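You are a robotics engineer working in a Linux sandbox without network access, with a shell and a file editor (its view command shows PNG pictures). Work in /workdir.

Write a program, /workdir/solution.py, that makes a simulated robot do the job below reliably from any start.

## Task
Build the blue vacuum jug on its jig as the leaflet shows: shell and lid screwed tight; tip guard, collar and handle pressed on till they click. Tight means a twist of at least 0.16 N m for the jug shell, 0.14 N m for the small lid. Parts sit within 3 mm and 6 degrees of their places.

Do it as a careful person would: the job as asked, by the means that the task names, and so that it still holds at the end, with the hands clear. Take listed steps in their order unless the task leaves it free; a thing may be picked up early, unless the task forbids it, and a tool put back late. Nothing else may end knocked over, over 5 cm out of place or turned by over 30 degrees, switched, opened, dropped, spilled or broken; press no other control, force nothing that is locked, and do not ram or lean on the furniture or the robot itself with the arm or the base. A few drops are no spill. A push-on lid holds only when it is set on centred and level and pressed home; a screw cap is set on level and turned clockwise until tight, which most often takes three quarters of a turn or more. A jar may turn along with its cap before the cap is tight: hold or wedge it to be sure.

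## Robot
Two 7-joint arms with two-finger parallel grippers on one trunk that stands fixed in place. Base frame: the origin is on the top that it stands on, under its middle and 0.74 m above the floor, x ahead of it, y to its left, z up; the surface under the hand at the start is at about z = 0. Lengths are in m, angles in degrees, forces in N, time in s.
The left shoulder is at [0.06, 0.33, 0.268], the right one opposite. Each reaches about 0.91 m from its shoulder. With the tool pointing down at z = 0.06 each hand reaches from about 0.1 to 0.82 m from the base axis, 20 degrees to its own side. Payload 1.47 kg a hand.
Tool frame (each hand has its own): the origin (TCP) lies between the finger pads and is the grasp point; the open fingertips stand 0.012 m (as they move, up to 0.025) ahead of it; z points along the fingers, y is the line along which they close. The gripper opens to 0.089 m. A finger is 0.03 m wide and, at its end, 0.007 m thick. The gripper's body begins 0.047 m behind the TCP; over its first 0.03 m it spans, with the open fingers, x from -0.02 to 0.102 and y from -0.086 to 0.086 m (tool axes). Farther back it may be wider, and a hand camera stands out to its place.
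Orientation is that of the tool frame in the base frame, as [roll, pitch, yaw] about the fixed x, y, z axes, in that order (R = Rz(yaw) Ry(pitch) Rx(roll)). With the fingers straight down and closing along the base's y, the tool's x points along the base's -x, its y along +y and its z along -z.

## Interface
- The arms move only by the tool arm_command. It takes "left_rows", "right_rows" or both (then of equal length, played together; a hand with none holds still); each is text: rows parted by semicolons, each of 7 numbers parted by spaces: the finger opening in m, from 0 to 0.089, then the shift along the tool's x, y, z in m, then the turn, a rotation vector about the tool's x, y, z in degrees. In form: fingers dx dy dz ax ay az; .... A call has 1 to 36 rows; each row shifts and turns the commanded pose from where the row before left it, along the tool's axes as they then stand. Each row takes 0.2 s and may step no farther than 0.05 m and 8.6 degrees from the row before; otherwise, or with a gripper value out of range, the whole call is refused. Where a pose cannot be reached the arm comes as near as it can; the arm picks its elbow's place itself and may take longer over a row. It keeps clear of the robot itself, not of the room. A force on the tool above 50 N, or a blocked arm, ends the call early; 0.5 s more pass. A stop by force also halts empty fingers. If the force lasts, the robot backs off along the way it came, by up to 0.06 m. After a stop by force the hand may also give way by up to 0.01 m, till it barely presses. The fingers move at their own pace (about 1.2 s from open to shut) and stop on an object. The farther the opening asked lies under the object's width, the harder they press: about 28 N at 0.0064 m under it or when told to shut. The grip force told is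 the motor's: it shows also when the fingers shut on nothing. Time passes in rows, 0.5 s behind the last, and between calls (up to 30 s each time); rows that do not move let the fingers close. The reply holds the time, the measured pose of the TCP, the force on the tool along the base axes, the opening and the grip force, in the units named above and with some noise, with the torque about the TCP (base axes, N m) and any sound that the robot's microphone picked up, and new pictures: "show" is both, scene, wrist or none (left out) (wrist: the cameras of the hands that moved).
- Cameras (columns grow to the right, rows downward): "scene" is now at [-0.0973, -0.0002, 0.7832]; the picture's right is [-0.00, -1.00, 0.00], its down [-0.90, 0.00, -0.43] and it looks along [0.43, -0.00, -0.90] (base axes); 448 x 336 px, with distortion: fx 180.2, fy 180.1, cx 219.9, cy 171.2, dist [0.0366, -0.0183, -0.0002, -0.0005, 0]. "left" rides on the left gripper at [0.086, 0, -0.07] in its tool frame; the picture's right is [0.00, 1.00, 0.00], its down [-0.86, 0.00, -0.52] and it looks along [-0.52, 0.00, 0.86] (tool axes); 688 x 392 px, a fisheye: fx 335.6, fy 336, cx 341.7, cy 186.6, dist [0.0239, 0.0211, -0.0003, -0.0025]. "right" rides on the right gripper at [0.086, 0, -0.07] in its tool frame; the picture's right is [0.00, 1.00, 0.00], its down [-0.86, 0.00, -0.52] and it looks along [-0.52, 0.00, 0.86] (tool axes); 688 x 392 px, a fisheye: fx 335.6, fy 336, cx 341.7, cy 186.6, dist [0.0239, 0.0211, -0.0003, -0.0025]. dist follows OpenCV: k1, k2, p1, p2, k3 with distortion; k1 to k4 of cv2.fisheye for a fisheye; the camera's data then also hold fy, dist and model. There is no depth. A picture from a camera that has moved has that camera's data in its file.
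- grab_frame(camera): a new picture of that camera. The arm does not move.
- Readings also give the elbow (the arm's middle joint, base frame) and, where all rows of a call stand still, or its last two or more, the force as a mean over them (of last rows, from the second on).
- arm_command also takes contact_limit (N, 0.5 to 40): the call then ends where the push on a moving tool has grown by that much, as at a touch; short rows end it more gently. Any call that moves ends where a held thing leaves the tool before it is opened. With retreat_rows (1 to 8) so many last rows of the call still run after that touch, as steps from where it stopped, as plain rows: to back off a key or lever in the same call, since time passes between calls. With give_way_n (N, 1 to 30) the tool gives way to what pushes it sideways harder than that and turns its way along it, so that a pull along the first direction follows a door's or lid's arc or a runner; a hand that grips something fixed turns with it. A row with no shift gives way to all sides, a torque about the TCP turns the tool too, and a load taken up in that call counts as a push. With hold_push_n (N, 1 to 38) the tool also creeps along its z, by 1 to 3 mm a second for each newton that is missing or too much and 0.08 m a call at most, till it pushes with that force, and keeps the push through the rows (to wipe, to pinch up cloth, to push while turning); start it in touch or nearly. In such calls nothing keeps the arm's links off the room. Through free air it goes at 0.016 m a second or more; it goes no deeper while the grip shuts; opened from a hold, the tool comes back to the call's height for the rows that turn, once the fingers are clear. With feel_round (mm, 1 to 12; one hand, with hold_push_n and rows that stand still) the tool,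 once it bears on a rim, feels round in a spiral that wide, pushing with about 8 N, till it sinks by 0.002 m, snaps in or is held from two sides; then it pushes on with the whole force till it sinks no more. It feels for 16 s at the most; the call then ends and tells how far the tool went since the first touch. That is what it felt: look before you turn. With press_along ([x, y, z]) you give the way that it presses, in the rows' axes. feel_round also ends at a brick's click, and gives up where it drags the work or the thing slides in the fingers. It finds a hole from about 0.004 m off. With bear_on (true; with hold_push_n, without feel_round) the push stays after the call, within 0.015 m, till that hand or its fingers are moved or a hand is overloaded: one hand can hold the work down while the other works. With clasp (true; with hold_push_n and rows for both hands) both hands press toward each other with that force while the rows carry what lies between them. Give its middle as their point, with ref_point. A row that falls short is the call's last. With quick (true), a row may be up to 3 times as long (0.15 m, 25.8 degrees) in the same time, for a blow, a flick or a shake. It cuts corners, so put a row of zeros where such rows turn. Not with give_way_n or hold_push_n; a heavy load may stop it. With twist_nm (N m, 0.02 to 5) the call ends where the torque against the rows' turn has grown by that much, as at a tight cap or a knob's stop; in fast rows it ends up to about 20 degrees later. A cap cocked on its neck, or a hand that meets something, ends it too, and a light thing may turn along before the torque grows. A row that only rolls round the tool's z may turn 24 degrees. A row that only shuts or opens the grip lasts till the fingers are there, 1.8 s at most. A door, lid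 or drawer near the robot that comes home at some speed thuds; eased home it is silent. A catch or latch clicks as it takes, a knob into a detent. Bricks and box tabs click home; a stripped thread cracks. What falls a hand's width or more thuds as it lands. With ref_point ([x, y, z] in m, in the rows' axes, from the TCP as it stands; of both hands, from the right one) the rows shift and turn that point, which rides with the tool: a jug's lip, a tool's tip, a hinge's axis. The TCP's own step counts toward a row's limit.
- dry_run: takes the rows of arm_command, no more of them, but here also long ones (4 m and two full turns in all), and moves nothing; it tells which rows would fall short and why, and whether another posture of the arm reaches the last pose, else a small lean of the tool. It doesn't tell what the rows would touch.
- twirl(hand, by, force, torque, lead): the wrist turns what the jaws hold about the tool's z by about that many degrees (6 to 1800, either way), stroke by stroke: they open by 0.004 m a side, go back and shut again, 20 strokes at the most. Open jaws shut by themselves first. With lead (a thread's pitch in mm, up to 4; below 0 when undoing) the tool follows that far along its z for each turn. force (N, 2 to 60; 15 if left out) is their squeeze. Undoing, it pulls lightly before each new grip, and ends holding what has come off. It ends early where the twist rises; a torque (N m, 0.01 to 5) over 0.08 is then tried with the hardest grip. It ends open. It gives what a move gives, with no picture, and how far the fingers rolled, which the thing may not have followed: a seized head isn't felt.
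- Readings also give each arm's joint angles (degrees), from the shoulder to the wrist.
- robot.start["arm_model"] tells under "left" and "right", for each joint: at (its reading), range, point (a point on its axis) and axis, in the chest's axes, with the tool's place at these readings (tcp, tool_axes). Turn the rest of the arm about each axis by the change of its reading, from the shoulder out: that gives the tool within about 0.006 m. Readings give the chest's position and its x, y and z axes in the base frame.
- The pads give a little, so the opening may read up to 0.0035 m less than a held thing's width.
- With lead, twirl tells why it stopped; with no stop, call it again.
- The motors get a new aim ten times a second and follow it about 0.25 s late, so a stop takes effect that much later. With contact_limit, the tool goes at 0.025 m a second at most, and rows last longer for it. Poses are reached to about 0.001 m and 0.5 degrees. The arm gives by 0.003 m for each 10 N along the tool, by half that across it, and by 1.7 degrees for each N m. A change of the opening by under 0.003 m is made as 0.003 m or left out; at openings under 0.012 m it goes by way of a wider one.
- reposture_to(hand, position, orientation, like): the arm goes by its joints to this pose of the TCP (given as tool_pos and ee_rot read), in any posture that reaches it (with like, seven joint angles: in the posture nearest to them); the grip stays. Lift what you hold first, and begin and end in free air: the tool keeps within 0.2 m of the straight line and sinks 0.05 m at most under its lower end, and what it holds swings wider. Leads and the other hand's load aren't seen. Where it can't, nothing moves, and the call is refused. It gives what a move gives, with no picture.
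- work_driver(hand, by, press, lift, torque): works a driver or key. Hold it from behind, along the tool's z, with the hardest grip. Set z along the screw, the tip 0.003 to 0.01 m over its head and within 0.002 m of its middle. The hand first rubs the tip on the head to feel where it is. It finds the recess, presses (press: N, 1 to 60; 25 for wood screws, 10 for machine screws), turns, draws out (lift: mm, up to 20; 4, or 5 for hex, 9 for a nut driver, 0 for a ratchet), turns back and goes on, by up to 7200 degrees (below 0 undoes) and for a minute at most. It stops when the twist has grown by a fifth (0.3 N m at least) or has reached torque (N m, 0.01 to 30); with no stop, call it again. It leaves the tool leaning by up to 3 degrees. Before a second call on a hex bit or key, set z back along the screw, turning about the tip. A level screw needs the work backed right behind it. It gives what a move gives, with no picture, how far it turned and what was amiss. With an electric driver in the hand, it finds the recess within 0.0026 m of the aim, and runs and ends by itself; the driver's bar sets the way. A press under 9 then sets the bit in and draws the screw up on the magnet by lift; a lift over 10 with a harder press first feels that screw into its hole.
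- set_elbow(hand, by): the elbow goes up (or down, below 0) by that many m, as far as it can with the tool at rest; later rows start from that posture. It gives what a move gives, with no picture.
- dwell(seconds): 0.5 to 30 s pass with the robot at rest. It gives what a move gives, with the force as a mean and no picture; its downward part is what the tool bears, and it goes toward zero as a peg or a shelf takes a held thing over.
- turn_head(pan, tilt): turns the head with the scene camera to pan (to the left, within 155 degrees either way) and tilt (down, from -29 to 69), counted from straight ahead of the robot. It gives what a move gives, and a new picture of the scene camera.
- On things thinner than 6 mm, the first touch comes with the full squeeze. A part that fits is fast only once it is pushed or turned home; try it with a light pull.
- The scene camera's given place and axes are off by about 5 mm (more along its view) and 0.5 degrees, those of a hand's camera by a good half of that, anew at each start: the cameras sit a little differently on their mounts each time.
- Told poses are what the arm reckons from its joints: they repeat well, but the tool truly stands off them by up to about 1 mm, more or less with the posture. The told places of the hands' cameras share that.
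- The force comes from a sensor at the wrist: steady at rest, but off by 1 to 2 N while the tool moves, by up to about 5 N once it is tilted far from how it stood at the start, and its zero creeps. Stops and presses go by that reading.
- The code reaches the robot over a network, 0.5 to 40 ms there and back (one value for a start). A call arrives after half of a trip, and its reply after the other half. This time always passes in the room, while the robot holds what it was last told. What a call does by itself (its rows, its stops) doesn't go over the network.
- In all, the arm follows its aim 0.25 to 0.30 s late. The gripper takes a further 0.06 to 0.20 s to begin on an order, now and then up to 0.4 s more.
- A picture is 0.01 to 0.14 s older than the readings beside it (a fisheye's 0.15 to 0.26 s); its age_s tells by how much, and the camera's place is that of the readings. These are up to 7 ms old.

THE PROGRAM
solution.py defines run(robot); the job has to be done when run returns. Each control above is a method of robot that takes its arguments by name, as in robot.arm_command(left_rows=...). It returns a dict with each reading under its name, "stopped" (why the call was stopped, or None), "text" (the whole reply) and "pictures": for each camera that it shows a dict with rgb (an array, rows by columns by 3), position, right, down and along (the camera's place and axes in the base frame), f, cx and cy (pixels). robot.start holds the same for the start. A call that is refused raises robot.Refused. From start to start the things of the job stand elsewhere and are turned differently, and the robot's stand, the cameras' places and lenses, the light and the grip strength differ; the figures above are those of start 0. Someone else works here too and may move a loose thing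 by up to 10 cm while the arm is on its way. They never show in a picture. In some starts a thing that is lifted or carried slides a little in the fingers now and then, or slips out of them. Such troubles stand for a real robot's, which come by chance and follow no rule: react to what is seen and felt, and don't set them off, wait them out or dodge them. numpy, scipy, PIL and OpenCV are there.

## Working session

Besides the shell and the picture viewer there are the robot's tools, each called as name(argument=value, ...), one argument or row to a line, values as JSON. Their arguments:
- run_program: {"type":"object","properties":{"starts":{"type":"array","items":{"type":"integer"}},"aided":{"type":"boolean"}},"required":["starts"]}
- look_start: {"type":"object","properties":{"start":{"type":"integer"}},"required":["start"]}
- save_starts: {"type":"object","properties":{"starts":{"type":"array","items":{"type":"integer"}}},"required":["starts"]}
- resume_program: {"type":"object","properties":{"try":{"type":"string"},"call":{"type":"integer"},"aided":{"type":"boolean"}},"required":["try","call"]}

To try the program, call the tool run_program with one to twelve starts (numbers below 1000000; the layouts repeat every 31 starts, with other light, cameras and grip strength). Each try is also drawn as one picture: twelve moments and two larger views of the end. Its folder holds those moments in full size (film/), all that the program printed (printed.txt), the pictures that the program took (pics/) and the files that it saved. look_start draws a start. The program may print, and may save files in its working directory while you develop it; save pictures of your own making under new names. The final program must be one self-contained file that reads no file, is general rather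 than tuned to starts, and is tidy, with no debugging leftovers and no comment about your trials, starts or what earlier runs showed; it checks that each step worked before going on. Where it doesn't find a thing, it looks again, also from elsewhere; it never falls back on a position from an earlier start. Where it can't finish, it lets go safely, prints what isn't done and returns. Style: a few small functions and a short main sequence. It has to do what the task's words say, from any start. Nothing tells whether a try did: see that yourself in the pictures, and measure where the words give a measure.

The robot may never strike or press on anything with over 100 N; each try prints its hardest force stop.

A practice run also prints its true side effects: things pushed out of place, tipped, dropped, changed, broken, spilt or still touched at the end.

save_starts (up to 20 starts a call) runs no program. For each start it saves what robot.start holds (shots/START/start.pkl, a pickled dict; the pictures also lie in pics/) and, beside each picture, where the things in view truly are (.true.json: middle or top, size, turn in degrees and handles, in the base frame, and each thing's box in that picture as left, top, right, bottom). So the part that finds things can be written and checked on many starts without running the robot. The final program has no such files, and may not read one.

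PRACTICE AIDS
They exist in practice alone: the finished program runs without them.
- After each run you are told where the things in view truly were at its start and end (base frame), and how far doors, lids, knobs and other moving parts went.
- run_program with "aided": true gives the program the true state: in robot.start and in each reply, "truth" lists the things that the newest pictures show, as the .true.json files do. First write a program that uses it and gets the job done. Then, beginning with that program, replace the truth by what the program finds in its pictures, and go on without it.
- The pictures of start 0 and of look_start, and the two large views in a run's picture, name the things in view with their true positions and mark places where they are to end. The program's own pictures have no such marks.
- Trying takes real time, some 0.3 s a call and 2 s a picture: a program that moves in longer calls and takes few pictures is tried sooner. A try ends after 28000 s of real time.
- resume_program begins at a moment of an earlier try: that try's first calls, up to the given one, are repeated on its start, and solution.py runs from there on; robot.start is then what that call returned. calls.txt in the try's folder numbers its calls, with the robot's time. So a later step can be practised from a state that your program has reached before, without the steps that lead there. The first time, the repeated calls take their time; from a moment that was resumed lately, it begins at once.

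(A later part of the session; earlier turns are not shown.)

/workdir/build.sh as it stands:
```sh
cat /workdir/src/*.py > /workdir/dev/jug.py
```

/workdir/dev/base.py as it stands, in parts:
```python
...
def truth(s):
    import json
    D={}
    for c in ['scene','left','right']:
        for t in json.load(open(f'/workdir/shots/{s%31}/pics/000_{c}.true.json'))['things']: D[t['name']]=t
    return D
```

```bash
cd /workdir && cat src/4_arms.py && cat dev/exp.py
```

```text
# ---------------------------------------------------------------- arms

POSTURES = np.array([[-0.7 * swing, -10, swing, 130, 0, 55, 0] for swing in (0, -30, 30, -60, 60)], float)


def finger_reach(opening):
    """How far the fingertips stand ahead of the TCP; the jaws swing on 55 mm links."""
    return math.sqrt(0.055 ** 2 - (opening / 2 - 0.009) ** 2) - 0.030


def hand_balls(opening):
    """Balls (x, y, z, radius; tool frame) that cover the hand, the 18 of the pads first."""
    tip, half = finger_reach(opening), opening / 2
    balls = [(x, s * (half + r), tip - back, r) for s in (-1, 1) for x in (-0.011, 0, 0.011)
             for back, r in ((0.004, 0.004), (0.016, 0.006), (0.030, 0.007))]
    for s in (-1, 1):
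        balls += [(0, s * (half + 0.014), tip - 0.047, 0.014), (0, s * (half + 0.030), tip - 0.070, 0.013)]
        balls += [(x, s * 0.042, -0.059, 0.013) for x in (-0.015, 0.015)]
        balls += [(0, s * 0.022, z, 0.034) for z in (-0.080, -0.120)]
    balls += [(-0.04, 0, -0.098, 0.026), (0.055, 0, -0.105, 0.015), (0.088, 0, -0.080, 0.024)]
    balls += [(0, 0, z, 0.046) for z in (-0.170, -0.215, -0.255)]
    return np.array(balls)


class Chain:
    """Kinematics of one arm, for many postures at a time (joint angles in degrees)."""

    def __init__(self, model, chest):
        self.zero, self.range = np.array(model["at"]), np.array(model["range"])
        self.points = np.array(model["point"] + [model["tcp"]]) + chest
        self.axes = np.array(model["axis"]) / norm(model["axis"])[:, None]
        self.tool = np.array(model["tool_axes"]).T

    def forward(self, q):
        """Tool places and axes, and the joints' places and axes."""
        R, p = np.tile(np.eye(3), (len(q), 1, 1)), np.tile(self.points[0], (len(q), 1))
        places, axes = [], []
        for i, angle in enumerate(np.radians(q - self.zero).T[..., None, None]):
            places.append(p)
            axes.append(R @ self.axes[i])
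            cross = np.cross(np.eye(3), self.axes[i])
            R = R @ (np.eye(3) + np.sin(angle) * cross + (1 - np.cos(angle)) * (cross @ cross))
            p = p + R @ (self.points[i + 1] - self.points[i])
        return p, R @ self.tool, np.stack(places, 1), np.stack(axes, 1)

    def solve(self, poses, seeds, steps=25):
        """Postures near the seeds that reach the poses, and which of them do. Joint 3 stays as seeded."""
        goal_p, goal_R = np.array([g.p for g in poses]), np.array([g.R for g in poses])
        q = np.array(seeds, float)
        for _ in range(steps):
            p, R, places, axes = self.forward(q)
            error = np.hstack([goal_p - p, 0.3 * Rotation.from_matrix(goal_R @ R.transpose(0, 2, 1)).as_rotvec()])
            J = np.concatenate([np.cross(axes, p[:, None] - places), 0.3 * axes], 2)
            J[:, 2] = 0
            step = (J @ np.linalg.solve(J.transpose(0, 2, 1) @ J + 1e-4 * np.eye(6), error[..., None]))[..., 0]
            q += np.degrees(step) * np.minimum(1, 0.6 / (abs(step).max(1, keepdims=True) + 1e-9))
            q[:, ::2] = wrap(q[:, ::2])
        return q, (norm(error) < 0.5 * MM) & (self.slack(q) > 1)

    def slack(self, q):
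        return np.minimum(q - self.range[:, 0], self.range[:, 1] - q).min(1)

    def balls(self, q, hand):
        """Centres of balls that cover hand, wrist, forearm, elbow and upper arm, and their radii."""
        p, R, places, axes = self.forward(q)
        shoulder, elbow, wrist = places[:, 1], places[:, 3], places[:, 4]
        along = np.sign(((elbow - wrist) * axes[:, 4]).sum(1, keepdims=True)) * axes[:, 4]
        links = [wrist + k * along for k in (0, 0.08, 0.16, 0.24)]
        links += [elbow + k * axes[:, 3] for k in (-0.07, 0, 0.07)]
        links += [shoulder + k * (places[:, 2] - shoulder) for k in (0.65, 0.35)]
        centres = np.concatenate([p[:, None] + hand[:, :3] @ R.transpose(0, 2, 1), np.stack(links, 1)], 1)
        return centres, np.append(hand[:, 3], [0.062] * len(links))


class Arm:
    """One arm: its readings, straight moves of the tool and planned moves by the joints."""

    def __init__(self, cell, side):
        self.cell, self.side = cell, side
        self.chain = Chain(cell.robot.start["arm_model"][side], cell.robot.start["chest position"])
        self.shoulder = self.chain.points[0]
        self.outward = 1 if side == "left" else -1
        self.opening = OPEN
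        self.load = np.zeros((0, 4))
        self.mount = Pose([0, 0, 0])

    def reading(self, name):
        return self.cell.readings[f"{self.side}_{name}"]

    @property
    def pose(self):
        return Pose(self.reading("tool_pos"), turn("xyz", self.reading("ee_rot")))

    @property
    def joints(self):
        return np.array(self.reading("joint angles"))

    @property
    def width(self):
        return self.reading("grip_width")

    def rows(self, rows, **options):
        text = "; ".join(" ".join(f"{v:.5f}" for v in (self.opening, *row)) for row in rows)
        return self.cell.call("arm_command", **{f"{self.side}_rows": text}, **options)

    def fingers(self, opening):
        self.opening = float(np.clip(opening, 0, OPEN))
        return self.rows([np.zeros(6)] * 2)

    def move(self, goal, step=0.03, twist=8.0, **options):
        """Move the tool along a straight line."""
        now = self.pose
        spin = Rotation.from_matrix(now.R.T @ goal.R).as_rotvec(degrees=True)
        count = int(np.clip(math.ceil(max(norm(goal.p - now.p) / step, norm(spin) / twist)), 1, 36))
        axes = now.R @ Rotation.from_rotvec(np.outer(range(count), spin) / count, degrees=True).as_matrix()
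        return self.rows([[*((goal.p - now.p) @ R / count), *(spin / count)] for R in axes], **options)

    def settle(self, goal, within=0.4 * MM):
        """Work off the joints' play with short corrections."""
        for _ in range(4):
            if norm(goal.p - self.pose.p) > within:
                self.move(goal)

    def room(self, q, solids, opening=None):
        """For each posture, the least gap to the solids, the bench and the robot itself."""
        hand = np.vstack([hand_balls(self.width if opening is None else opening), self.load])
        centres, radii = self.chain.balls(q, hand)
        gaps = np.min([solid(centres) for solid in solids], 0) - radii
        above = (centres[..., 2] - radii)[:, 18:len(hand) - len(self.load)]
        column = cylinder(Pose(self.shoulder), 0.050, -0.3, 0.05)(centres[:, :len(hand) + 2]) - radii[:len(hand) + 2]
        other = self.cell.other(self)
        others, other_radii = other.chain.balls(other.joints[None], hand_balls(OPEN)[18:])
        between = (norm(centres[:, 18:, None] - others[0]) - radii[18:, None] - other_radii).min((1, 2))
        beside = (cylinder(Pose(other.shoulder), 0.085, -0.3, 0.05)(centres) - radii).min(1)
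        return np.min([gaps.min(1), above.min(1), column.min(1) - 0.005, between - 0.02, beside - 0.01], 0)

    def options(self, ways, solids, opening=None):
        """Rank the postures in which the arm can go each way (a list of tool poses) without a touch.

        Returns (cost, index of the way, posture at its first pose), the cheapest first."""
        index = np.repeat(np.arange(len(ways)), len(POSTURES))
        wrists = np.array([way[0].p - 0.25 * way[0].R[:, 2] for way in ways])[index] - self.shoulder
        q = np.tile(POSTURES, (len(ways), 1))
        q[:, 0] -= self.outward * np.degrees(np.arctan2(wrists[:, 1], wrists[:, 0]))
        cost, first = abs(q[:, 2]) / 60, None
        for k in range(len(ways[0])):
            before = q
            q, good = self.chain.solve([ways[i][k] for i in index], q, steps=12 if k else 35)
            gap = self.room(q, solids, opening)
            good &= (gap > 0) & ((k == 0) | (abs(q - before).max(1) < 70))
            cost = cost + (np.maximum(0, 1 - gap / 0.025) ** 2 * 8 + np.maximum(0, 1 - self.chain.slack(q) / 25) * 2
                           + np.maximum(0, 1 - q[:, 3] / 60) * 4 + abs(q[:, 6]) / 200)
            first = (first if k else q)[good]
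            q, cost, index = q[good], cost[good], index[good]
            if not len(q):
                return []
        return [(cost[i], index[i], first[i]) for i in np.argsort(cost)]

    def route(self, goal, solids):
        """Postures to pass on a clear way to the posture `goal`, or None."""
        ends = np.array([self.joints, goal])
        shifts = [(x, y, z) for z in (0.05, 0.12, 0.22)
                  for x, y in ((0, 0), (0.07, 0), (-0.07, 0), (0, 0.07), (0, -0.07))]
        poses = [Pose(p + by, R) for p, R in zip(*self.chain.forward(ends)[:2]) for by in shifts]
        vias, good = self.chain.solve(poses, np.repeat(ends, len(shifts), 0), steps=15)
        rests = [[pan, lift - 25, 0, 115 - lift, 0, 65 + 2 * lift, ends[:, 6].mean()]
                 for pan in (0, 30, 60) for lift in (-5, 10)]
        nodes = np.vstack([ends, vias[good], rests])
        gaps = self.room(nodes, solids)
        usable = (gaps > 0.015) | (np.arange(len(nodes)) < 2)
        nodes, gaps = nodes[usable], np.minimum(0.02, gaps[usable] - 0.003)
        lengths = norm((nodes[:, None] - nodes) * [1, 1, 1, 1, 0.4, 0.6, 0.2]) + 25
        clear = set()
        while True:
            total, before = dijkstra(lengths, indices=0, return_predecessors=True)
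            if total[1] > 1e4:
                return None
            path = [1]
            while path[0]:
                path.insert(0, before[path[0]])
            for a, b in set(zip(path, path[1:])) - clear:
                t = np.linspace(0, 1, 5 + int(abs(nodes[a] - nodes[b]).max() / 2))
                along = np.clip(np.minimum(t, 1 - t) * lengths[a, b] / 60 - 0.3, 0, 1)
                wanted = along * 0.02 + (1 - along) * np.where(t < 0.5, gaps[a], gaps[b])
                if (self.room(nodes[a] + np.outer(t, nodes[b] - nodes[a]), solids) >= wanted).all():
                    clear.add((a, b))
                else:
                    lengths[a, b] = 1e5
            if clear.issuperset(zip(path, path[1:])):
                return nodes[path[1:]]

    def travel(self, goal, solids):
        """Go by the joints to the posture `goal`; tells whether it got there."""
        path = self.route(goal, solids)
        for q in [] if path is None else path:
            p, R = self.chain.forward(q[None])[:2]
            try:
                reply = self.cell.call("reposture_to", hand=self.side, position=p[0].tolist(), like=q.tolist(),
                                       orientation=Rotation.from_matrix(R[0]).as_euler("xyz", degrees=True).tolist())
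            except self.cell.robot.Refused:
                return False
            if reply["stopped"]:
                return False
        return path is not None

import sys,pickle,time,json
from jug import *
import base
from base import log,truth
np.set_printoptions(precision=4,suppress=True,linewidth=150)
class XCell:
    def __init__(s,robot,st):
        s.robot=robot; s.readings=dict(robot.start); s.arms=[Arm(s,'left'),Arm(s,'right')]; s.left,s.right=s.arms
        s.T=truth(st); h=s.T['jug handle']['centre']; s.jig=np.array([h[0]-0.135,h[1]+0.261,0])
        s.gone=set()
    def other(s,a): return s.arms[a is s.arms[0]]
    def call(s,name,**kw):
        try: r=getattr(s.robot,name)(**kw)
        except s.robot.Refused as e: log('REFUSED',name,kw.get('position'),kw.get('like'),e); raise
        s.readings.update(r)
        h=kw.get('hand') or ('left' if 'left_rows' in kw else 'right')
        extra=[l for l in r['text'].split('\n') if not l.startswith(('t:','left','right','chest','head','stops so'))]
        if name!='grab_frame': log(name,{k:v for k,v in kw.items() if not k.endswith('rows') and k not in('like','position','orientation','hand')},h[0],r.get('t'),r.get(h+'_tool_pos'),r.get(h+'_ee_rot'),'F',r.get(h+'_force'),'M',r.get(h+'_moment'),'w',r.get(h+'_grip_width'),r.get(h+'_gripper_force'),extra or '')
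        return r
    def snap(s,a): return s.robot.grab_frame(camera=a.side)['pictures'][a.side]
    def solids(s,skip=()):
        out=[polyhedron(Pose([0,0,0]),[(0,-1,0,-(s.jig[1]+0.63))]),cylinder(Pose([-0.01,0,0]),0.06,0,0.9),cylinder(Pose(s.jig),0.08,0,0.012),cylinder(Pose(s.jig+[0.125,0.27,0]),0.043,0,0.03)]
        for n,t in s.T.items():
            if n in skip or n in s.gone: continue
            c=np.array(t['centre']); sz=t['size']
            if n=='leaflet': out.append(polyhedron(Pose([c[0]-0.0965,c[1],0]),[(-0.87,0,0.5,0),(1,0,0,0.193),(0,1,0,0.21),(0,-1,0,0.21),(0,0,1,0.265)]))
            elif t['tilt']: out.append(cylinder(Pose([c[0],c[1],0]),0.075,0,0.088))
            else: out.append(cylinder(Pose([c[0],c[1],0]),sz[0]/2,0,t['foot_top_z'][1]))
        return out
    def go(s,a,ways,skip=(),opening=None):
        t=time.time(); o=a.options(ways,s.solids(skip),opening)
        for cost,i,q in o[:6]:
            if a.travel(q,s.solids(skip)): log('go',round(cost,2),i,q.round(),round(time.time()-t,1)); return ways[i]
        log('NO WAY',len(o)); raise Trouble('no way')
    def park(s,a): s.go(a,[[Pose([0.33,0.36*a.outward,0.36],tool_down(0))]])

class RB:
    def __init__(s,robot,st):
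        s._r=robot; s.start={**pickle.load(open(f'/workdir/shots/{st%31}/start.pkl','rb')),**robot.start}
    def __getattr__(s,n): return getattr(s._r,n)
G={'small base cap':(0.089,0.0796,0.010),'rubber cushion':(0.055,0.036,0.003),'tip guard':(0.035,0.0148,0.004),'neck gasket':(0.06,0.035,0.003),'glass liner':(0.06,0.038,0.122),
'spout collar':(0.08,0.058,0.018),'jug handle':(0.04,0.015,0.106),'small lid':(0.08,0.059,0.017),'trim ring':(0.08,0.061,0.001),'short strainer':(0.06,0.042,0.03),'jug shell':(0.075,0.05,0.124)}
def begin(robot,st,gone=()):
    c=XCell(RB(robot,st),st); c.gone=set(gone)
    for a in c.arms: a.opening=min(OPEN,a.width-(0.007 if a.reading('gripper_force')>5 else 0))
    return c
def pick(c,a,n,yaws=range(0,360,20),off=(0,0,0),close=None,at=None,z=None,op=None):
    o,w,zz=G[n]; t=c.T[n]; z=zz if z is None else z; op=op or o
    p=np.array([*t['centre'][:2],t['foot_top_z'][0]*(n=='glass liner')] if at is None else at)+[0,0,z+finger_reach(w)]+turn('z',t['yaw'])@off
    a.fingers(op)
    way=c.go(a,[[Pose(p+[0,0,0.06],tool_down(y)),Pose(p,tool_down(y))] for y in yaws],[n],op)
    a.move(way[1].shifted(0.004*UP)); a.settle(way[1]); a.fingers(close or w-0.007); held=a.pose
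    a.move(held.shifted(0.07*UP)); c.gone.add(n)
    return held
def over(c,a,z,yaws=range(-60,61,20),xy=None):
    xy=c.jig[:2] if xy is None else xy
    return c.go(a,[[Pose([*xy,z],tool_down(y))] for y in yaws])[0]
def touch(a,dz,limit=4,step=0.004): return a.move(a.pose.shifted(-dz*UP),step=step,contact_limit=limit)
def P(a,tag=''):
    print(tag,a.reading('tool_pos'),round(a.pose.yaw,1),'F',a.reading('force'),'M',a.reading('moment'),a.width,a.reading('gripper_force'),[l for l in a.cell.readings['text'].split('\n') if not l.startswith(('t:','left','right','chest','head','stops so'))] or '')
def keep(name,x): pickle.dump(x,open(f'/workdir/dev/{name}.pkl','wb'))
def pick2(c,n,yaws=range(0,360,20),off=(0,0,0),close=None,at=None,z=None,op=None):
    o,w,zz=G[n]; t=c.T[n]; z1=zz if z is None else z
    p=np.array([*t['centre'][:2],0] if at is None else at)+[0,0,z1+finger_reach(w)]+turn('z',t['yaw'])@off
    save=dict(c.readings); res=[]
    for a in c.arms:
        c.readings[c.other(a).side+'_joint angles']=[-6,-40,0,129,0,90,-6]
        r=a.options([[Pose(p+[0,0,0.06],tool_down(y)),Pose(p,tool_down(y))] for y in yaws],c.solids([n]),op or o)
        res.append(r[0][0] if r else 99); c.readings=dict(save)
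    a=c.arms[int(np.argmin(res))]; b=c.other(a)
    if norm(b.pose.p-[0.33,0.36*b.outward,0.36])>0.02: c.park(b)
    return a,pick(c,a,n,yaws,off,close,at,z,op)
def gpose(p,w,y,l):
    R=tool_down(y,l); low=-np.sign(np.round(R[2,0],6))*R[:,0]
    return Pose(p-finger_reach(w)*R[:,2]-0.009*low-0.006*low[2]*UP,R)
def restage(c,n,xy,close=None):
    o,w,z=G[n]; t=c.T[n]; p=np.array([*t['centre'][:2],z]); a=c.left if p[1]>0 else c.right
    c.park(c.other(a)); a.fingers(o)
    gs=[gpose(p,w,y,l) for y in range(0,360,20) for l in (20,30,-20,-30)]
    way=c.go(a,[[g.shifted(-0.06*g.R[:,2]),g] for g in gs],[n],o); a.move(way[1].shifted(-0.004*way[1].R[:,2])); a.settle(way[1]); a.fingers(close or w-0.007); P(a,'lean')
    held=a.pose; a.move(way[0]); c.gone.add(n); d=np.array([*xy,z])-p
    gs=[held.shifted(d).spun(y,p+d) for y in range(0,360,20)]
    way=c.go(a,[[g.shifted(0.05*UP),g] for g in gs]); a.move(way[1].shifted(0.004*UP)); a.settle(way[1]); a.fingers(o); a.move(way[1].shifted(-0.06*way[1].R[:,2]))
    c.gone.discard(n); t['centre'][:2]=xy
def zoom(pic,m,half,n=400):
    pic=pic[0] if isinstance(pic,tuple) else pic
    c=base.Cam(pic); m=np.array(m,float); d=m-c.p; d/=norm(d); u=np.cross(d,[0,0,1]); u=u/norm(u) if norm(u)>0.2 else c.R[:,0]; w=np.cross(d,u)
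    return c.plane(m,u,w,n,n,2*half/n)
def got(name): return pickle.load(open(f'/workdir/dev/{name}.pkl','rb'))
def show(ims,n=3,gain=1): base.save('/workdir/m1.png',(255*(base.grid(ims,n)/255.)**(1/gain)).astype(np.uint8))
def carry(a,r,depth):
    a.load=np.array([(0,0,z,r) for z in np.linspace(min(depth-r*0.6,r*0.3),depth-r*0.6,3)])
def where(c,a,n,k='centre'):
    r=c.robot.grab_frame(camera=a.side); c.pic=r['pictures'][a.side]
    return ([t[k] if k else (t['centre'],t['tilt'],t['yaw']) for t in r['truth'] if t['name']==n]+[None])[0]
def observe(c,b,target,dist=0.17,pitch=59):
    yaw=-90*b.outward
    pp,R=base.look_pose(target,dist,pitch,yaw)
    c.go(b,[[Pose(pp+[0,0.08*b.outward,0.04],base.rz(yaw)@base.ry(-30)@base.DOWN)]]); b.move(Pose(pp,R))
def unobserve(c,b):
    b.move(Pose(b.pose.p+[0,0.08*b.outward,0.04],base.rz(-90*b.outward)@base.ry(-30)@base.DOWN)); c.park(b)
def sideview(pic,o,half,n=480):
    c=base.Cam(pic); d=(o-c.p)*[1,1,0]; d/=norm(d); u=np.cross(d,UP)
    im=c.plane(o,u,-UP,n,n,2*half/n).copy(); s=n/(2*half)
    for r in np.arange(-0.07,0.0701,0.01): cv2.line(im,(int(n/2+r*s),n-8),(int(n/2+r*s),n),(255,255,0),1); cv2.line(im,(0,int(n/2-r*s)),(8,int(n/2-r*s)),(255,255,0),1)
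    return im
def hand_shape(w):
    tip,h=finger_reach(w)/MM,w/2/MM
    return Shape(blocks=[b for s in(-1,1) for b in ([(-16,16),sorted((s*(h+0.5),s*(h+9))),(tip-45,tip+1)],[(-13,13),sorted((s*(h+4),s*(h+18))),(tip-60,tip-7)],[(-17,17),sorted((s*max(h-14,0),s*(h+42))),(-75,tip-42)])]+[[(-36,36),(-57,57),(-150,-45)]])
def mkview(v,mount=Pose([0,0,0]),w=OPEN):
    pic=v[0] if isinstance(v,tuple) else v
    V=View(pic,mount,[]); tool=V.told@Pose(base.CAM_P,Rotation.from_matrix(base.CAM_R).as_matrix()).inverse()
    V.blinds=[hand_shape(w).at(tool)]; V.rgb=pic['rgb']; V.tool=tool; return V
def overlay(V,shape,pose,n=450,pad=1.15,gain=1.3):
    pts,nr=V.outline(shape,pose); allp=V.project(pose.apply(shape.edges(pose.inverse().apply(V.pose.p))[0]))
    lo,hi=allp.min(0),allp.max(0); m=(lo+hi)/2; s=n/((hi-lo).max()*pad+6)
    im=cv2.warpAffine(V.rgb,np.array([[s,0,n/2-s*m[0]],[0,s,n/2-s*m[1]]]),(n,n),flags=cv2.INTER_CUBIC); im=(255*(im/255.)**(1/gain)).astype(np.uint8)
    if len(pts):
        o=V.match(pose.apply(pts),nr,1.5)
        for p,k in zip((V.project(pose.apply(pts))-m)*s+n/2,o): cv2.circle(im,(int(round(p[0])),int(round(p[1]))),1,(0,255,0) if abs(k)<1 else (255,0,255),-1)
    return im
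def grid2(half,step):
    a=np.arange(-half,half+1e-9,step); return np.array([(x,y,0) for x in a for y in a])
FLAT=np.array([0.003,0.003,0,0,0,0]); 

CAMERA=Pose(base.CAM_P,Rotation.from_matrix(base.CAM_R).as_matrix())
def whichstart(robot):
    p=np.array(robot.start['left_tool_pos']+robot.start['right_tool_pos'])
    T={t['name']:t for t in robot.start['truth']}
    return int(np.argmin([sum(norm(np.array(t['centre'])-T[n]['centre']) for n,t in truth(s).items() if n in T) for s in range(31)]))
def gaze(spot,h,yaws=range(0,360,30),lean=-31):
    return [[Pose(np.array([*spot[:2],h])-tool_down(y,lean)@CAMERA.p,tool_down(y,lean))] for y in yaws]
import glob
def data(st=None):
    out=[]
    for f in sorted(glob.glob(f'/workdir/dev/data/{"*" if st is None else st}_*.pkl')):
        D=pickle.load(open(f,'rb')); D['file']=f; out.append(D)
    return out
def dview(e,mount=Pose([0,0,0])):
    p=dict(e[0]); p['rgb']=cv2.imdecode(p['rgb'],1); return mkview(p,mount,e[3])
def jigof(st): h=truth(st)['jug handle']['centre']; return np.array([h[0]-0.135,h[1]+0.261,0])
```

```bash
cd /workdir && cat dev/fit.py dev/det.py dev/t9.py solution.py && cat dev/base.py | head -80 && cat dev/plot.py
```

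```text
import sys; sys.path.insert(0,'/workdir/dev')
from exp import *
from scipy.spatial import cKDTree
def dimfit(make,x0,items,play,sig=1.5,reaches=(3,2,1.5,1.5),verbose=True):
    """items: list of [V,pose]; make(x)->Shape; poses get individually fitted with `play`"""
    names=list(x0); x0=np.array(list(x0.values()),float); x=x0.copy(); mk=lambda x: make(**dict(zip(names,x)))
    for reach in reaches:
        S=mk(x); Sd=[mk(x+0.05*e) for e in np.eye(len(x))]
        H=np.eye(len(x))/sig**2; g=(x-x0)/sig**2; errs=[]
        for it in items:
            V,pose=it[:2]; pl=it[2] if len(it)>2 else play
            if np.any(pl): it[1]=pose=V.fit(S,pose,pl)
            pts,nr=V.outline(S,pose)
            if len(pts)<5: continue
            o=V.match(pose.apply(pts),nr,reach); k=np.isfinite(o); pts,nr,o=pts[k],nr[k],o[k]
            if len(pts)<5: continue
            base_=V.project(pose.apply(pts)); eye=pose.inverse().apply(V.pose.p); J=[]
            for s in Sd:
                p2,d2=s.edges(eye); i=cKDTree(p2).query(pts)[1]; q=p2[i]+d2[i]*((pts-p2[i])*d2[i]).sum(1)[:,None]
                J.append(np.clip(((V.project(pose.apply(q))-base_)*nr).sum(1)/0.05,-5,5))
            Jp=[((V.project(nudged(pose,0.01*pl*e).apply(pts))-base_)*nr).sum(1)/0.01 for e in np.eye(6)]
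            J=np.array(J+Jp); w=1/(1+(o/0.6)**2); A=(J*w)@J.T; b=-(J*w)@o; n=len(x)
            A[n:,n:]+=np.eye(6); K=A[:n,n:]@np.linalg.inv(A[n:,n:]); H+=A[:n,:n]-K@A[n:,:n]; g+=b[:n]-K@b[n:]; errs+=list(o)
        x-=np.linalg.solve(H,g)
    if verbose: print({n:round(float(v),2) for n,v in zip(names,x)},'sd',np.sqrt(np.diag(np.linalg.inv(H))).round(2),'mad',np.median(np.abs(errs)).round(2))
    return dict(zip(names,x))
def rect(x0,x1,y0,y1,z): return [(x0,y0,z),(x1,y0,z),(x1,y1,z),(x0,y1,z),(x0,y0,z)]
MOUNT=np.array([.003,.003,.005,.3,.3,.3]); JP=np.array([.005,.005,.0005,.1,.1,1])
def calibrate(views,shape,pose):
    def state(x): return nudged(Pose([0,0,0]),MOUNT*x[:6]),nudged(pose,JP*x[6:])
    x=np.zeros(12); fits=[]
    for V in views: V.pose=V.told; fits.append(V.fit(shape,V.slide(shape,pose,grid2(0.008,0.0005)),np.array([.003,.003,.006,.5,.5,1])))
    ms=[V.misfit(shape,p,1.5) for V,p in zip(views,fits)]
    def mis(x):
        m,p=state(x); return np.concatenate([f(p,V.told@m) for f,V in zip(ms,views)])
    for reach in (3,2,1.5):
        x=adjust(mis,12); m,p=state(x)
        for V in views: V.pose=V.told@m
        ms=[V.misfit(shape,p,reach) for V in views]
    return m,p,np.median(abs(mis(x)))
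def resid(V,shape,pose,n=420,pad=1.1,mag=12,reach=3):
    pts,nr=V.outline(shape,pose); allp=V.project(pose.apply(shape.edges(pose.inverse().apply(V.pose.p))[0]))
    lo,hi=allp.min(0),allp.max(0); m=(lo+hi)/2; s=n/((hi-lo).max()*pad+6)
    im=cv2.warpAffine(V.rgb,np.array([[s,0,n/2-s*m[0]],[0,s,n/2-s*m[1]]]),(n,n),flags=cv2.INTER_CUBIC)
    o=V.match(pose.apply(pts),nr,reach)
    for p,k,d in zip((V.project(pose.apply(pts))-m)*s+n/2,o,nr):
        if np.isfinite(k): cv2.line(im,tuple(int(v) for v in p),tuple(int(v) for v in p+mag*k*d),(0,255,0),1)
        cv2.circle(im,tuple(int(v) for v in p),1,(255,0,255),-1)
    return im
def jigshape(h=60,zt=12,lw=12,le=82.3,lz=3):
    return Shape(blocks=[[(-h,h),(-h,h),(0,zt)]],
      lines=[rect(-h,h,-h,h,zt)]+[[(-lw,s*62,lz),(-lw,s*le,lz),(lw,s*le,lz),(lw,s*62,lz)] for s in(1,-1)])
def caldata(st=None):
    out=data(st)
    for D in out:
        if D.get('ver')!=3:
            D['ver']=3
            D['mount']={}
            for side in('left','right'):
                vs=[dview(D[('jig',side,k)]) for k in range(4) if ('jig',side,k) in D]
                D['mount'][side]=calibrate(vs,jigshape(),Pose(jigof(D['start'])))[0]
            pickle.dump(D,open(D['file'],'wb'))
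    return out
def cview(D,k): return dview(D[k],D['mount'][D[k][2]])
def crop(V,c,half,n=330,gain=1.3):
    m=V.project(np.array(c,float)); s=n/(2*half/norm(V.pose.p-c)*V.focal[0])
    im=cv2.warpAffine(V.rgb,np.array([[s,0,n/2-s*m[0]],[0,s,n/2-s*m[1]]]),(n,n),flags=cv2.INTER_CUBIC); return (255*(im/255.)**(1/gain)).astype(np.uint8)
from fit import *
NAMES={'small base cap':CAP,'tip guard':GUARD,'rubber cushion':CUSHION,'glass liner':LINER,'neck gasket':GASKET,'jug shell':SHELL,'trim ring':RING,'spout collar':COLLAR,'short strainer':STRAINER,'small lid':LID,'cup':CUP,'jig':JIG,'stand':STAND}
def alldata():
    out=data()
    for f in sorted(glob.glob('/workdir/dev/data_old/*.pkl')): out.append(pickle.load(open(f,'rb')))
    return out
def tru(st,n):
    if n in('cup','jig','stand'): return dict(centre=jigof(st)+{'cup':[.125,.27,0],'jig':[0,0,0],'stand':[.135,-.257,0]}[n],tilt=0,yaw=0)
    return truth(st)[n]
def lsolid(st):
    c=truth(st)['leaflet']['centre']; return polyhedron(Pose([c[0]-0.0965,c[1],0]),[(-0.87,0,0.5,0),(1,0,0,0.193),(0,1,0,0.21),(0,-1,0,0.21),(0,0,1,0.265)])
from det import *
import collections
R=collections.defaultdict(list); t0=time.time()
for D in alldata()[::2]:
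    st=D['start']
    for k in D:
        if k[0]!='survey': continue
        V=dview(D[k]); V.blinds.append(lsolid(st))
        for n,th in NAMES.items():
            t=tru(st,n); rest=th.tumbled[0] if t['tilt'] else Pose([0,0,0])
            V.guesses(th,rest); places,best,tints=V.debug
            near=norm(places[...,:2]-t['centre'][:2])<(0.03 if t['tilt'] else 0.016)
            i=np.unravel_index(np.where(near,best,-1).argmax(),best.shape); far=norm(places[...,:2]-t['centre'][:2])>0.04
            R[n+('L' if t['tilt'] else '')].append((st,best[i],best[far].max(),*tints[i]))
    print(st,round(time.time()-t0),end='; ')
print()
for n,r in R.items():
    r=np.array(r); b=np.array([r[r[:,0]==s,1].max() for s in np.unique(r[:,0])]); g=r[r[:,1]>0.7*np.median(b)]
    tint=g[:,3:]
    print(f'{n:16s} best true',b.min().round(2),np.median(b).round(2),'false',np.median(r[:,2]).round(2),r[:,2].max().round(2),'tint',np.median(tint,0).round(2),'lo',tint.min(0).round(2),'hi',tint.max(0).round(2),len(g))
import sys; sys.path.insert(0,'/workdir/dev')
from exp import *
def run(robot):
    st=whichstart(robot); c=begin(robot,st); D={'start':st}
    def shot(a,key):
        r=a.rows([np.zeros(6)],show='wrist'); p=dict(r['pictures'][a.side]); p['rgb']=cv2.imencode('.png',p['rgb'])[1]; D[key]=(p,r['truth'],a.side,a.width)
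    for a in c.arms: a.move(Pose([*a.pose.p[:2],0.38],a.pose.R))
    for a in c.arms:
        try:
            c.park(c.other(a))
            for k,y in enumerate((0.12,0.40) if a is c.left else (-0.08,-0.33)):
                c.go(a,gaze([0.30,y],0.45,(0,180))); shot(a,('survey',a.side,k))
            h=heading(c.jig-a.shoulder)
            for k,(y,z) in enumerate([(-45,0.2),(135,0.2),(90,0.075),(-90,0.075)]):
                c.go(a,[[Pose(c.jig+[0,0,z+dz],tool_down(h+y+dy))] for dy in (0,-20,20) for dz in (0,0.03)][:6]); shot(a,('jig',a.side,k))
        except Trouble as e: print('fail',a.side,e)
        for n,t in list(c.T.items())+[('cup',dict(centre=[*(c.jig[:2]+[0.125,0.27]),0.015],tilt=0,foot_top_z=[0,0.03]))]:
            if n=='leaflet' or (t['centre'][1]>c.jig[1]-0.02)!=(a is c.left): continue
            top=np.array([*t['centre'][:2],0.088 if t['tilt'] else t['foot_top_z'][1]])
            try:
                w=c.go(a,[[Pose(top+0.06*UP,tool_down(y+k)) for k in range(0,181,20)] for y in range(0,360,30)]); shot(a,('hover',n))
                a.rows([[0,0,0,0,0,-20]]*9); shot(a,('hover2',n)); continue
            except Trouble: pass
            for leans in ((0,),(20,-20,35,-35)):
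                try: c.go(a,[[Pose(top-0.06*tool_down(y,l)[:,2],tool_down(y,l))] for y in range(0,360,30) for l in leans]); shot(a,('hover',n)); break
                except Trouble: pass
    pickle.dump(D,open(f'/workdir/dev/data/{st}_{int(time.time())%100000}.pkl','wb'))
import numpy as np, cv2, math
from scipy.spatial.transform import Rotation as Rot

def rpy(a): return Rot.from_euler('xyz', a, degrees=True).as_matrix()
def rz(a): return Rot.from_euler('z', a, degrees=True).as_matrix()
def ry(a): return Rot.from_euler('y', a, degrees=True).as_matrix()
def rx(a): return Rot.from_euler('x', a, degrees=True).as_matrix()
DOWN = np.array([[-1.,0,0],[0,1,0],[0,0,-1]])
def log(*a):
    print(*a,file=open('log.txt','a'))
class Bot:
    def __init__(s, robot):
        s.r=robot; s.last=robot.start; s.grip={h:robot.start[h+'_grip_width'] for h in('left','right')}
    def pose(s,h):
        return np.array(s.last[h+'_tool_pos']), rpy(s.last[h+'_ee_rot'])
    def call(s,name,**kw):
        r=getattr(s.r,name)(**kw)
        s.last={**s.last,**r}
        if r.get('stopped'): print('STOP',name,r['stopped'])
        return r
    def rows(s,h,pos,R,g=None,step=0.045,ang=8,n=None):
        p0,R0=s.pose(h)
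        if g is not None: s.grip[h]=g
        d=np.array(pos)-p0; w=Rot.from_matrix(R0.T@R).as_rotvec(degrees=True)
        n=n or max(1,math.ceil(np.linalg.norm(d)/step),math.ceil(np.linalg.norm(w)/ang))
        out=[];Rc=R0
        for i in range(n):
            out.append([s.grip[h],*(Rc.T@d/n),*(w/n)])
            Rc=Rc@Rot.from_rotvec(w/n,degrees=True).as_matrix()
        return out
    def send(s,h,rows,**kw):
        txt='; '.join(' '.join(f'{v:.5f}' for v in r) for r in rows)
        return s.call('arm_command',**{h+'_rows':txt},**kw)
    def move(s,h,pos,R=None,g=None,step=0.045,ang=8,n=None,**kw):
        if R is None: R=s.pose(h)[1]
        rows=s.rows(h,pos,R,g,step,ang,n)
        while rows:
            r=s.send(h,rows[:36],**kw); rows=rows[36:]
            if r.get('stopped'): break
        p,Rm=s.pose(h)
        log(h,'->',np.round(pos,4),'err mm',np.round((p-pos)*1000,1),'deg',round(np.linalg.norm(Rot.from_matrix(Rm.T@R).as_rotvec(degrees=True)),2),'q',s.last[h+'_joint angles'],'F',s.last[h+'_force'],'t',s.last['t'])
        return r
    def snap(s,cam):
        return s.r.grab_frame(camera=cam)['pictures'][cam]
CAM_P=np.array([0.086,0,-0.07])
CAM_R=np.array([[0,1,0],[-0.857,0,-0.516],[-0.516,0,0.857]]).T
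def look_pose(target,dist,pitch,yaw=0):
    """tool pose so the camera looks at target from dist; pitch: tool tilt"""
    R=rz(yaw)@ry(-pitch)@DOWN
    along=R@CAM_R[:,2]
    c=np.array(target)-along*dist
    return c-R@CAM_P,R

class Cam:
    def __init__(s,d,img=None):
        s.p=np.array(d['position'],float); R=np.array([d['right'],d['down'],d['along']],float).T
        u,_,v=np.linalg.svd(R); s.R=u@v
        s.f=np.array([d['f'],d['fy']]); s.c=np.array([d['cx'],d['cy']]); s.k=np.array(d['dist'],float); s.fish=d['model']=='fisheye'
        s.img=d.get('rgb') if img is None else img
    def project(s,P):
        q=(np.asarray(P,float)-s.p)@s.R
        if s.fish:
            r=np.hypot(q[...,0],q[...,1])+1e-12; t=np.arctan2(r,q[...,2]); t2=t*t; k=s.k
            d=t*(1+t2*(k[0]+t2*(k[1]+t2*(k[2]+t2*k[3]))))
            return q[...,:2]*(d/r)[...,None]*s.f+s.c
        x=q[...,:2]/q[...,2:]; r2=(x*x).sum(-1,keepdims=True); k=s.k
        return x*(1+k[0]*r2+k[1]*r2*r2)*s.f+s.c
    def ray(s,uv):
        x=(np.asarray(uv,float)-s.c)/s.f; d=np.linalg.norm(x,axis=-1)+1e-12; t=d.copy(); k=s.k
        for _ in range(12):
            t2=t*t
            t=d/((1+t2*(k[0]+t2*(k[1]+t2*(k[2]+t2*k[3])))) if s.fish else (1+k[0]*t2+k[1]*t2*t2))
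        if not s.fish: t=np.arctan(t)
        q=np.concatenate([x*(np.sin(t)/d)[...,None],np.cos(t)[...,None]],-1)
        return q@s.R.T
    def hit(s,uv,z):
        r=s.ray(uv); return s.p+r*((z-s.p[2])/r[...,2:])
    def plane(s,o,u,v,n,m,res):
        a=(np.arange(m)-(m-1)/2)*res; b=(np.arange(n)-(n-1)/2)*res
        P=np.array(o)+a[None,:,None]*np.array(u)+b[:,None,None]*np.array(v)
import sys; sys.path.insert(0,'/workdir/dev')
from exp import *
ims=[]
S=330
def px(p): return (int(S*(0.72-p[1])),int(S*(0.80-p[0])))
ab={'small base cap':'cap','rubber cushion':'cu','tip guard':'tg','neck gasket':'ga','glass liner':'LI','spout collar':'co','jug handle':'ha','small lid':'lid','trim ring':'ri','short strainer':'st','jug shell':'SH','leaflet':''}
for s in range(31):
    T=truth(s); im=np.full((285,440,3),255,np.uint8)
    h=T['jug handle']['centre'] if 'jug handle' in T else None
    if h:
        j=np.array([h[0]-0.135,h[1]+0.261]); cv2.rectangle(im,px(j-0.06),px(j+0.06),(120,120,120),1); cv2.circle(im,px(j+[0.125,0.27]),int(S*0.04),(0,0,0),1)
        cv2.line(im,px([0,j[1]+0.64]),px([0.8,j[1]+0.64]),(0,0,0),1)
    for y in(0.33,-0.33): cv2.circle(im,px([0.06,y]),int(S*0.05),(0,160,0),-1)
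    cv2.circle(im,px([-0.01,0]),int(S*0.05),(0,160,0),-1)
    for n,t in T.items():
        c=np.array(t['centre'][:2])
        if n=='leaflet': cv2.rectangle(im,px(c-[0.0965,0.21]),px(c+[0.0965,0.21]),(200,150,0),2); continue
        if n not in ab: continue
        if t['tilt']:
            cv2.circle(im,px(c),int(S*0.068),(0,0,255),1)
        cv2.circle(im,px(c),int(S*t['size'][1]/2 if n!='jug handle' else 6),(255,0,0),1); cv2.putText(im,ab[n],(px(c)[0]-8,px(c)[1]+3),0,0.35,(0,0,0),1)
    cv2.putText(im,f'{s} n={len(T)}',(5,14),0,0.5,(255,0,0),1); cv2.rectangle(im,(0,0),(439,284),(0,0,0),1); ims.append(im)
base.save('/workdir/m1.png',base.grid(ims[:16],4)); base.save('/workdir/m2.png',base.grid(ims[16:],4))
```

View /workdir/start0/pics/000_scene.png

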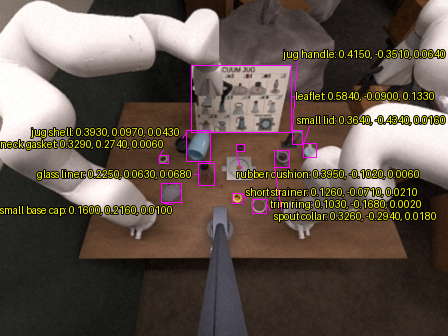

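```bash
cd /workdir && sh build.sh && python dev/plot.py && sed -n 80,120p dev/base.py && python - <<'E'
import sys; sys.path.insert(0,'dev')
from base import truth
import json
print(json.dumps(truth(0)['jug shell'])); print(json.dumps(truth(0)['jug handle']))
for s in range(31):
    T=truth(s); print(s,len(T),end='; ')
E
```

```text
        P=np.array(o)+a[None,:,None]*np.array(u)+b[:,None,None]*np.array(v)
        uv=s.project(P).astype(np.float32)
        return cv2.remap(s.img,uv[...,0],uv[...,1],cv2.INTER_CUBIC)
    def top(s,c,z,half,res):
        n=int(2*half/res); return s.plane([c[0],c[1],z],[0,-1,0],[-1,0,0],n,n,res)
def load(path):
    import json
    return Cam(json.load(open(path.replace('.png','.json'))),cv2.imread(path)[...,::-1].copy())
def save(path,img): cv2.imwrite(path,np.ascontiguousarray(img[...,::-1]))
def grid(ims,n):
    h=max(i.shape[0] for i in ims); w=max(i.shape[1] for i in ims)
    ims=[cv2.copyMakeBorder(i,0,h-i.shape[0],0,w-i.shape[1],0) for i in ims]
    while len(ims)%n: ims.append(ims[0]*0)
    return np.vstack([np.hstack(ims[i:i+n]) for i in range(0,len(ims),n)])
def truth(s):
    import json
    D={}
    for c in ['scene','left','right']:
        for t in json.load(open(f'/workdir/shots/{s%31}/pics/000_{c}.true.json'))['things']: D[t['name']]=t
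    return D
{"name": "jug shell", "centre": [0.393, 0.097, 0.043], "size": [0.088, 0.088, 0.136], "yaw": 67.0, "tilt": 94, "foot_top_z": [-0.022, 0.107], "box": [668, 48, 744, 158]}
{"name": "jug handle", "centre": [0.415, -0.351, 0.064], "size": [0.054, 0.015, 0.099], "yaw": 90.0, "tilt": 0, "foot_top_z": [0.015, 0.114], "box": [459, 82, 539, 124]}
0 12; 1 12; 2 12; 3 12; 4 12; 5 12; 6 12; 7 12; 8 12; 9 12; 10 12; 11 12; 12 12; 13 12; 14 12; 15 11; 16 12; 17 12; 18 12; 19 12; 20 12; 21 12; 22 12; 23 12; 24 12; 25 12; 26 12; 27 12; 28 12; 29 12; 30 12; 
```

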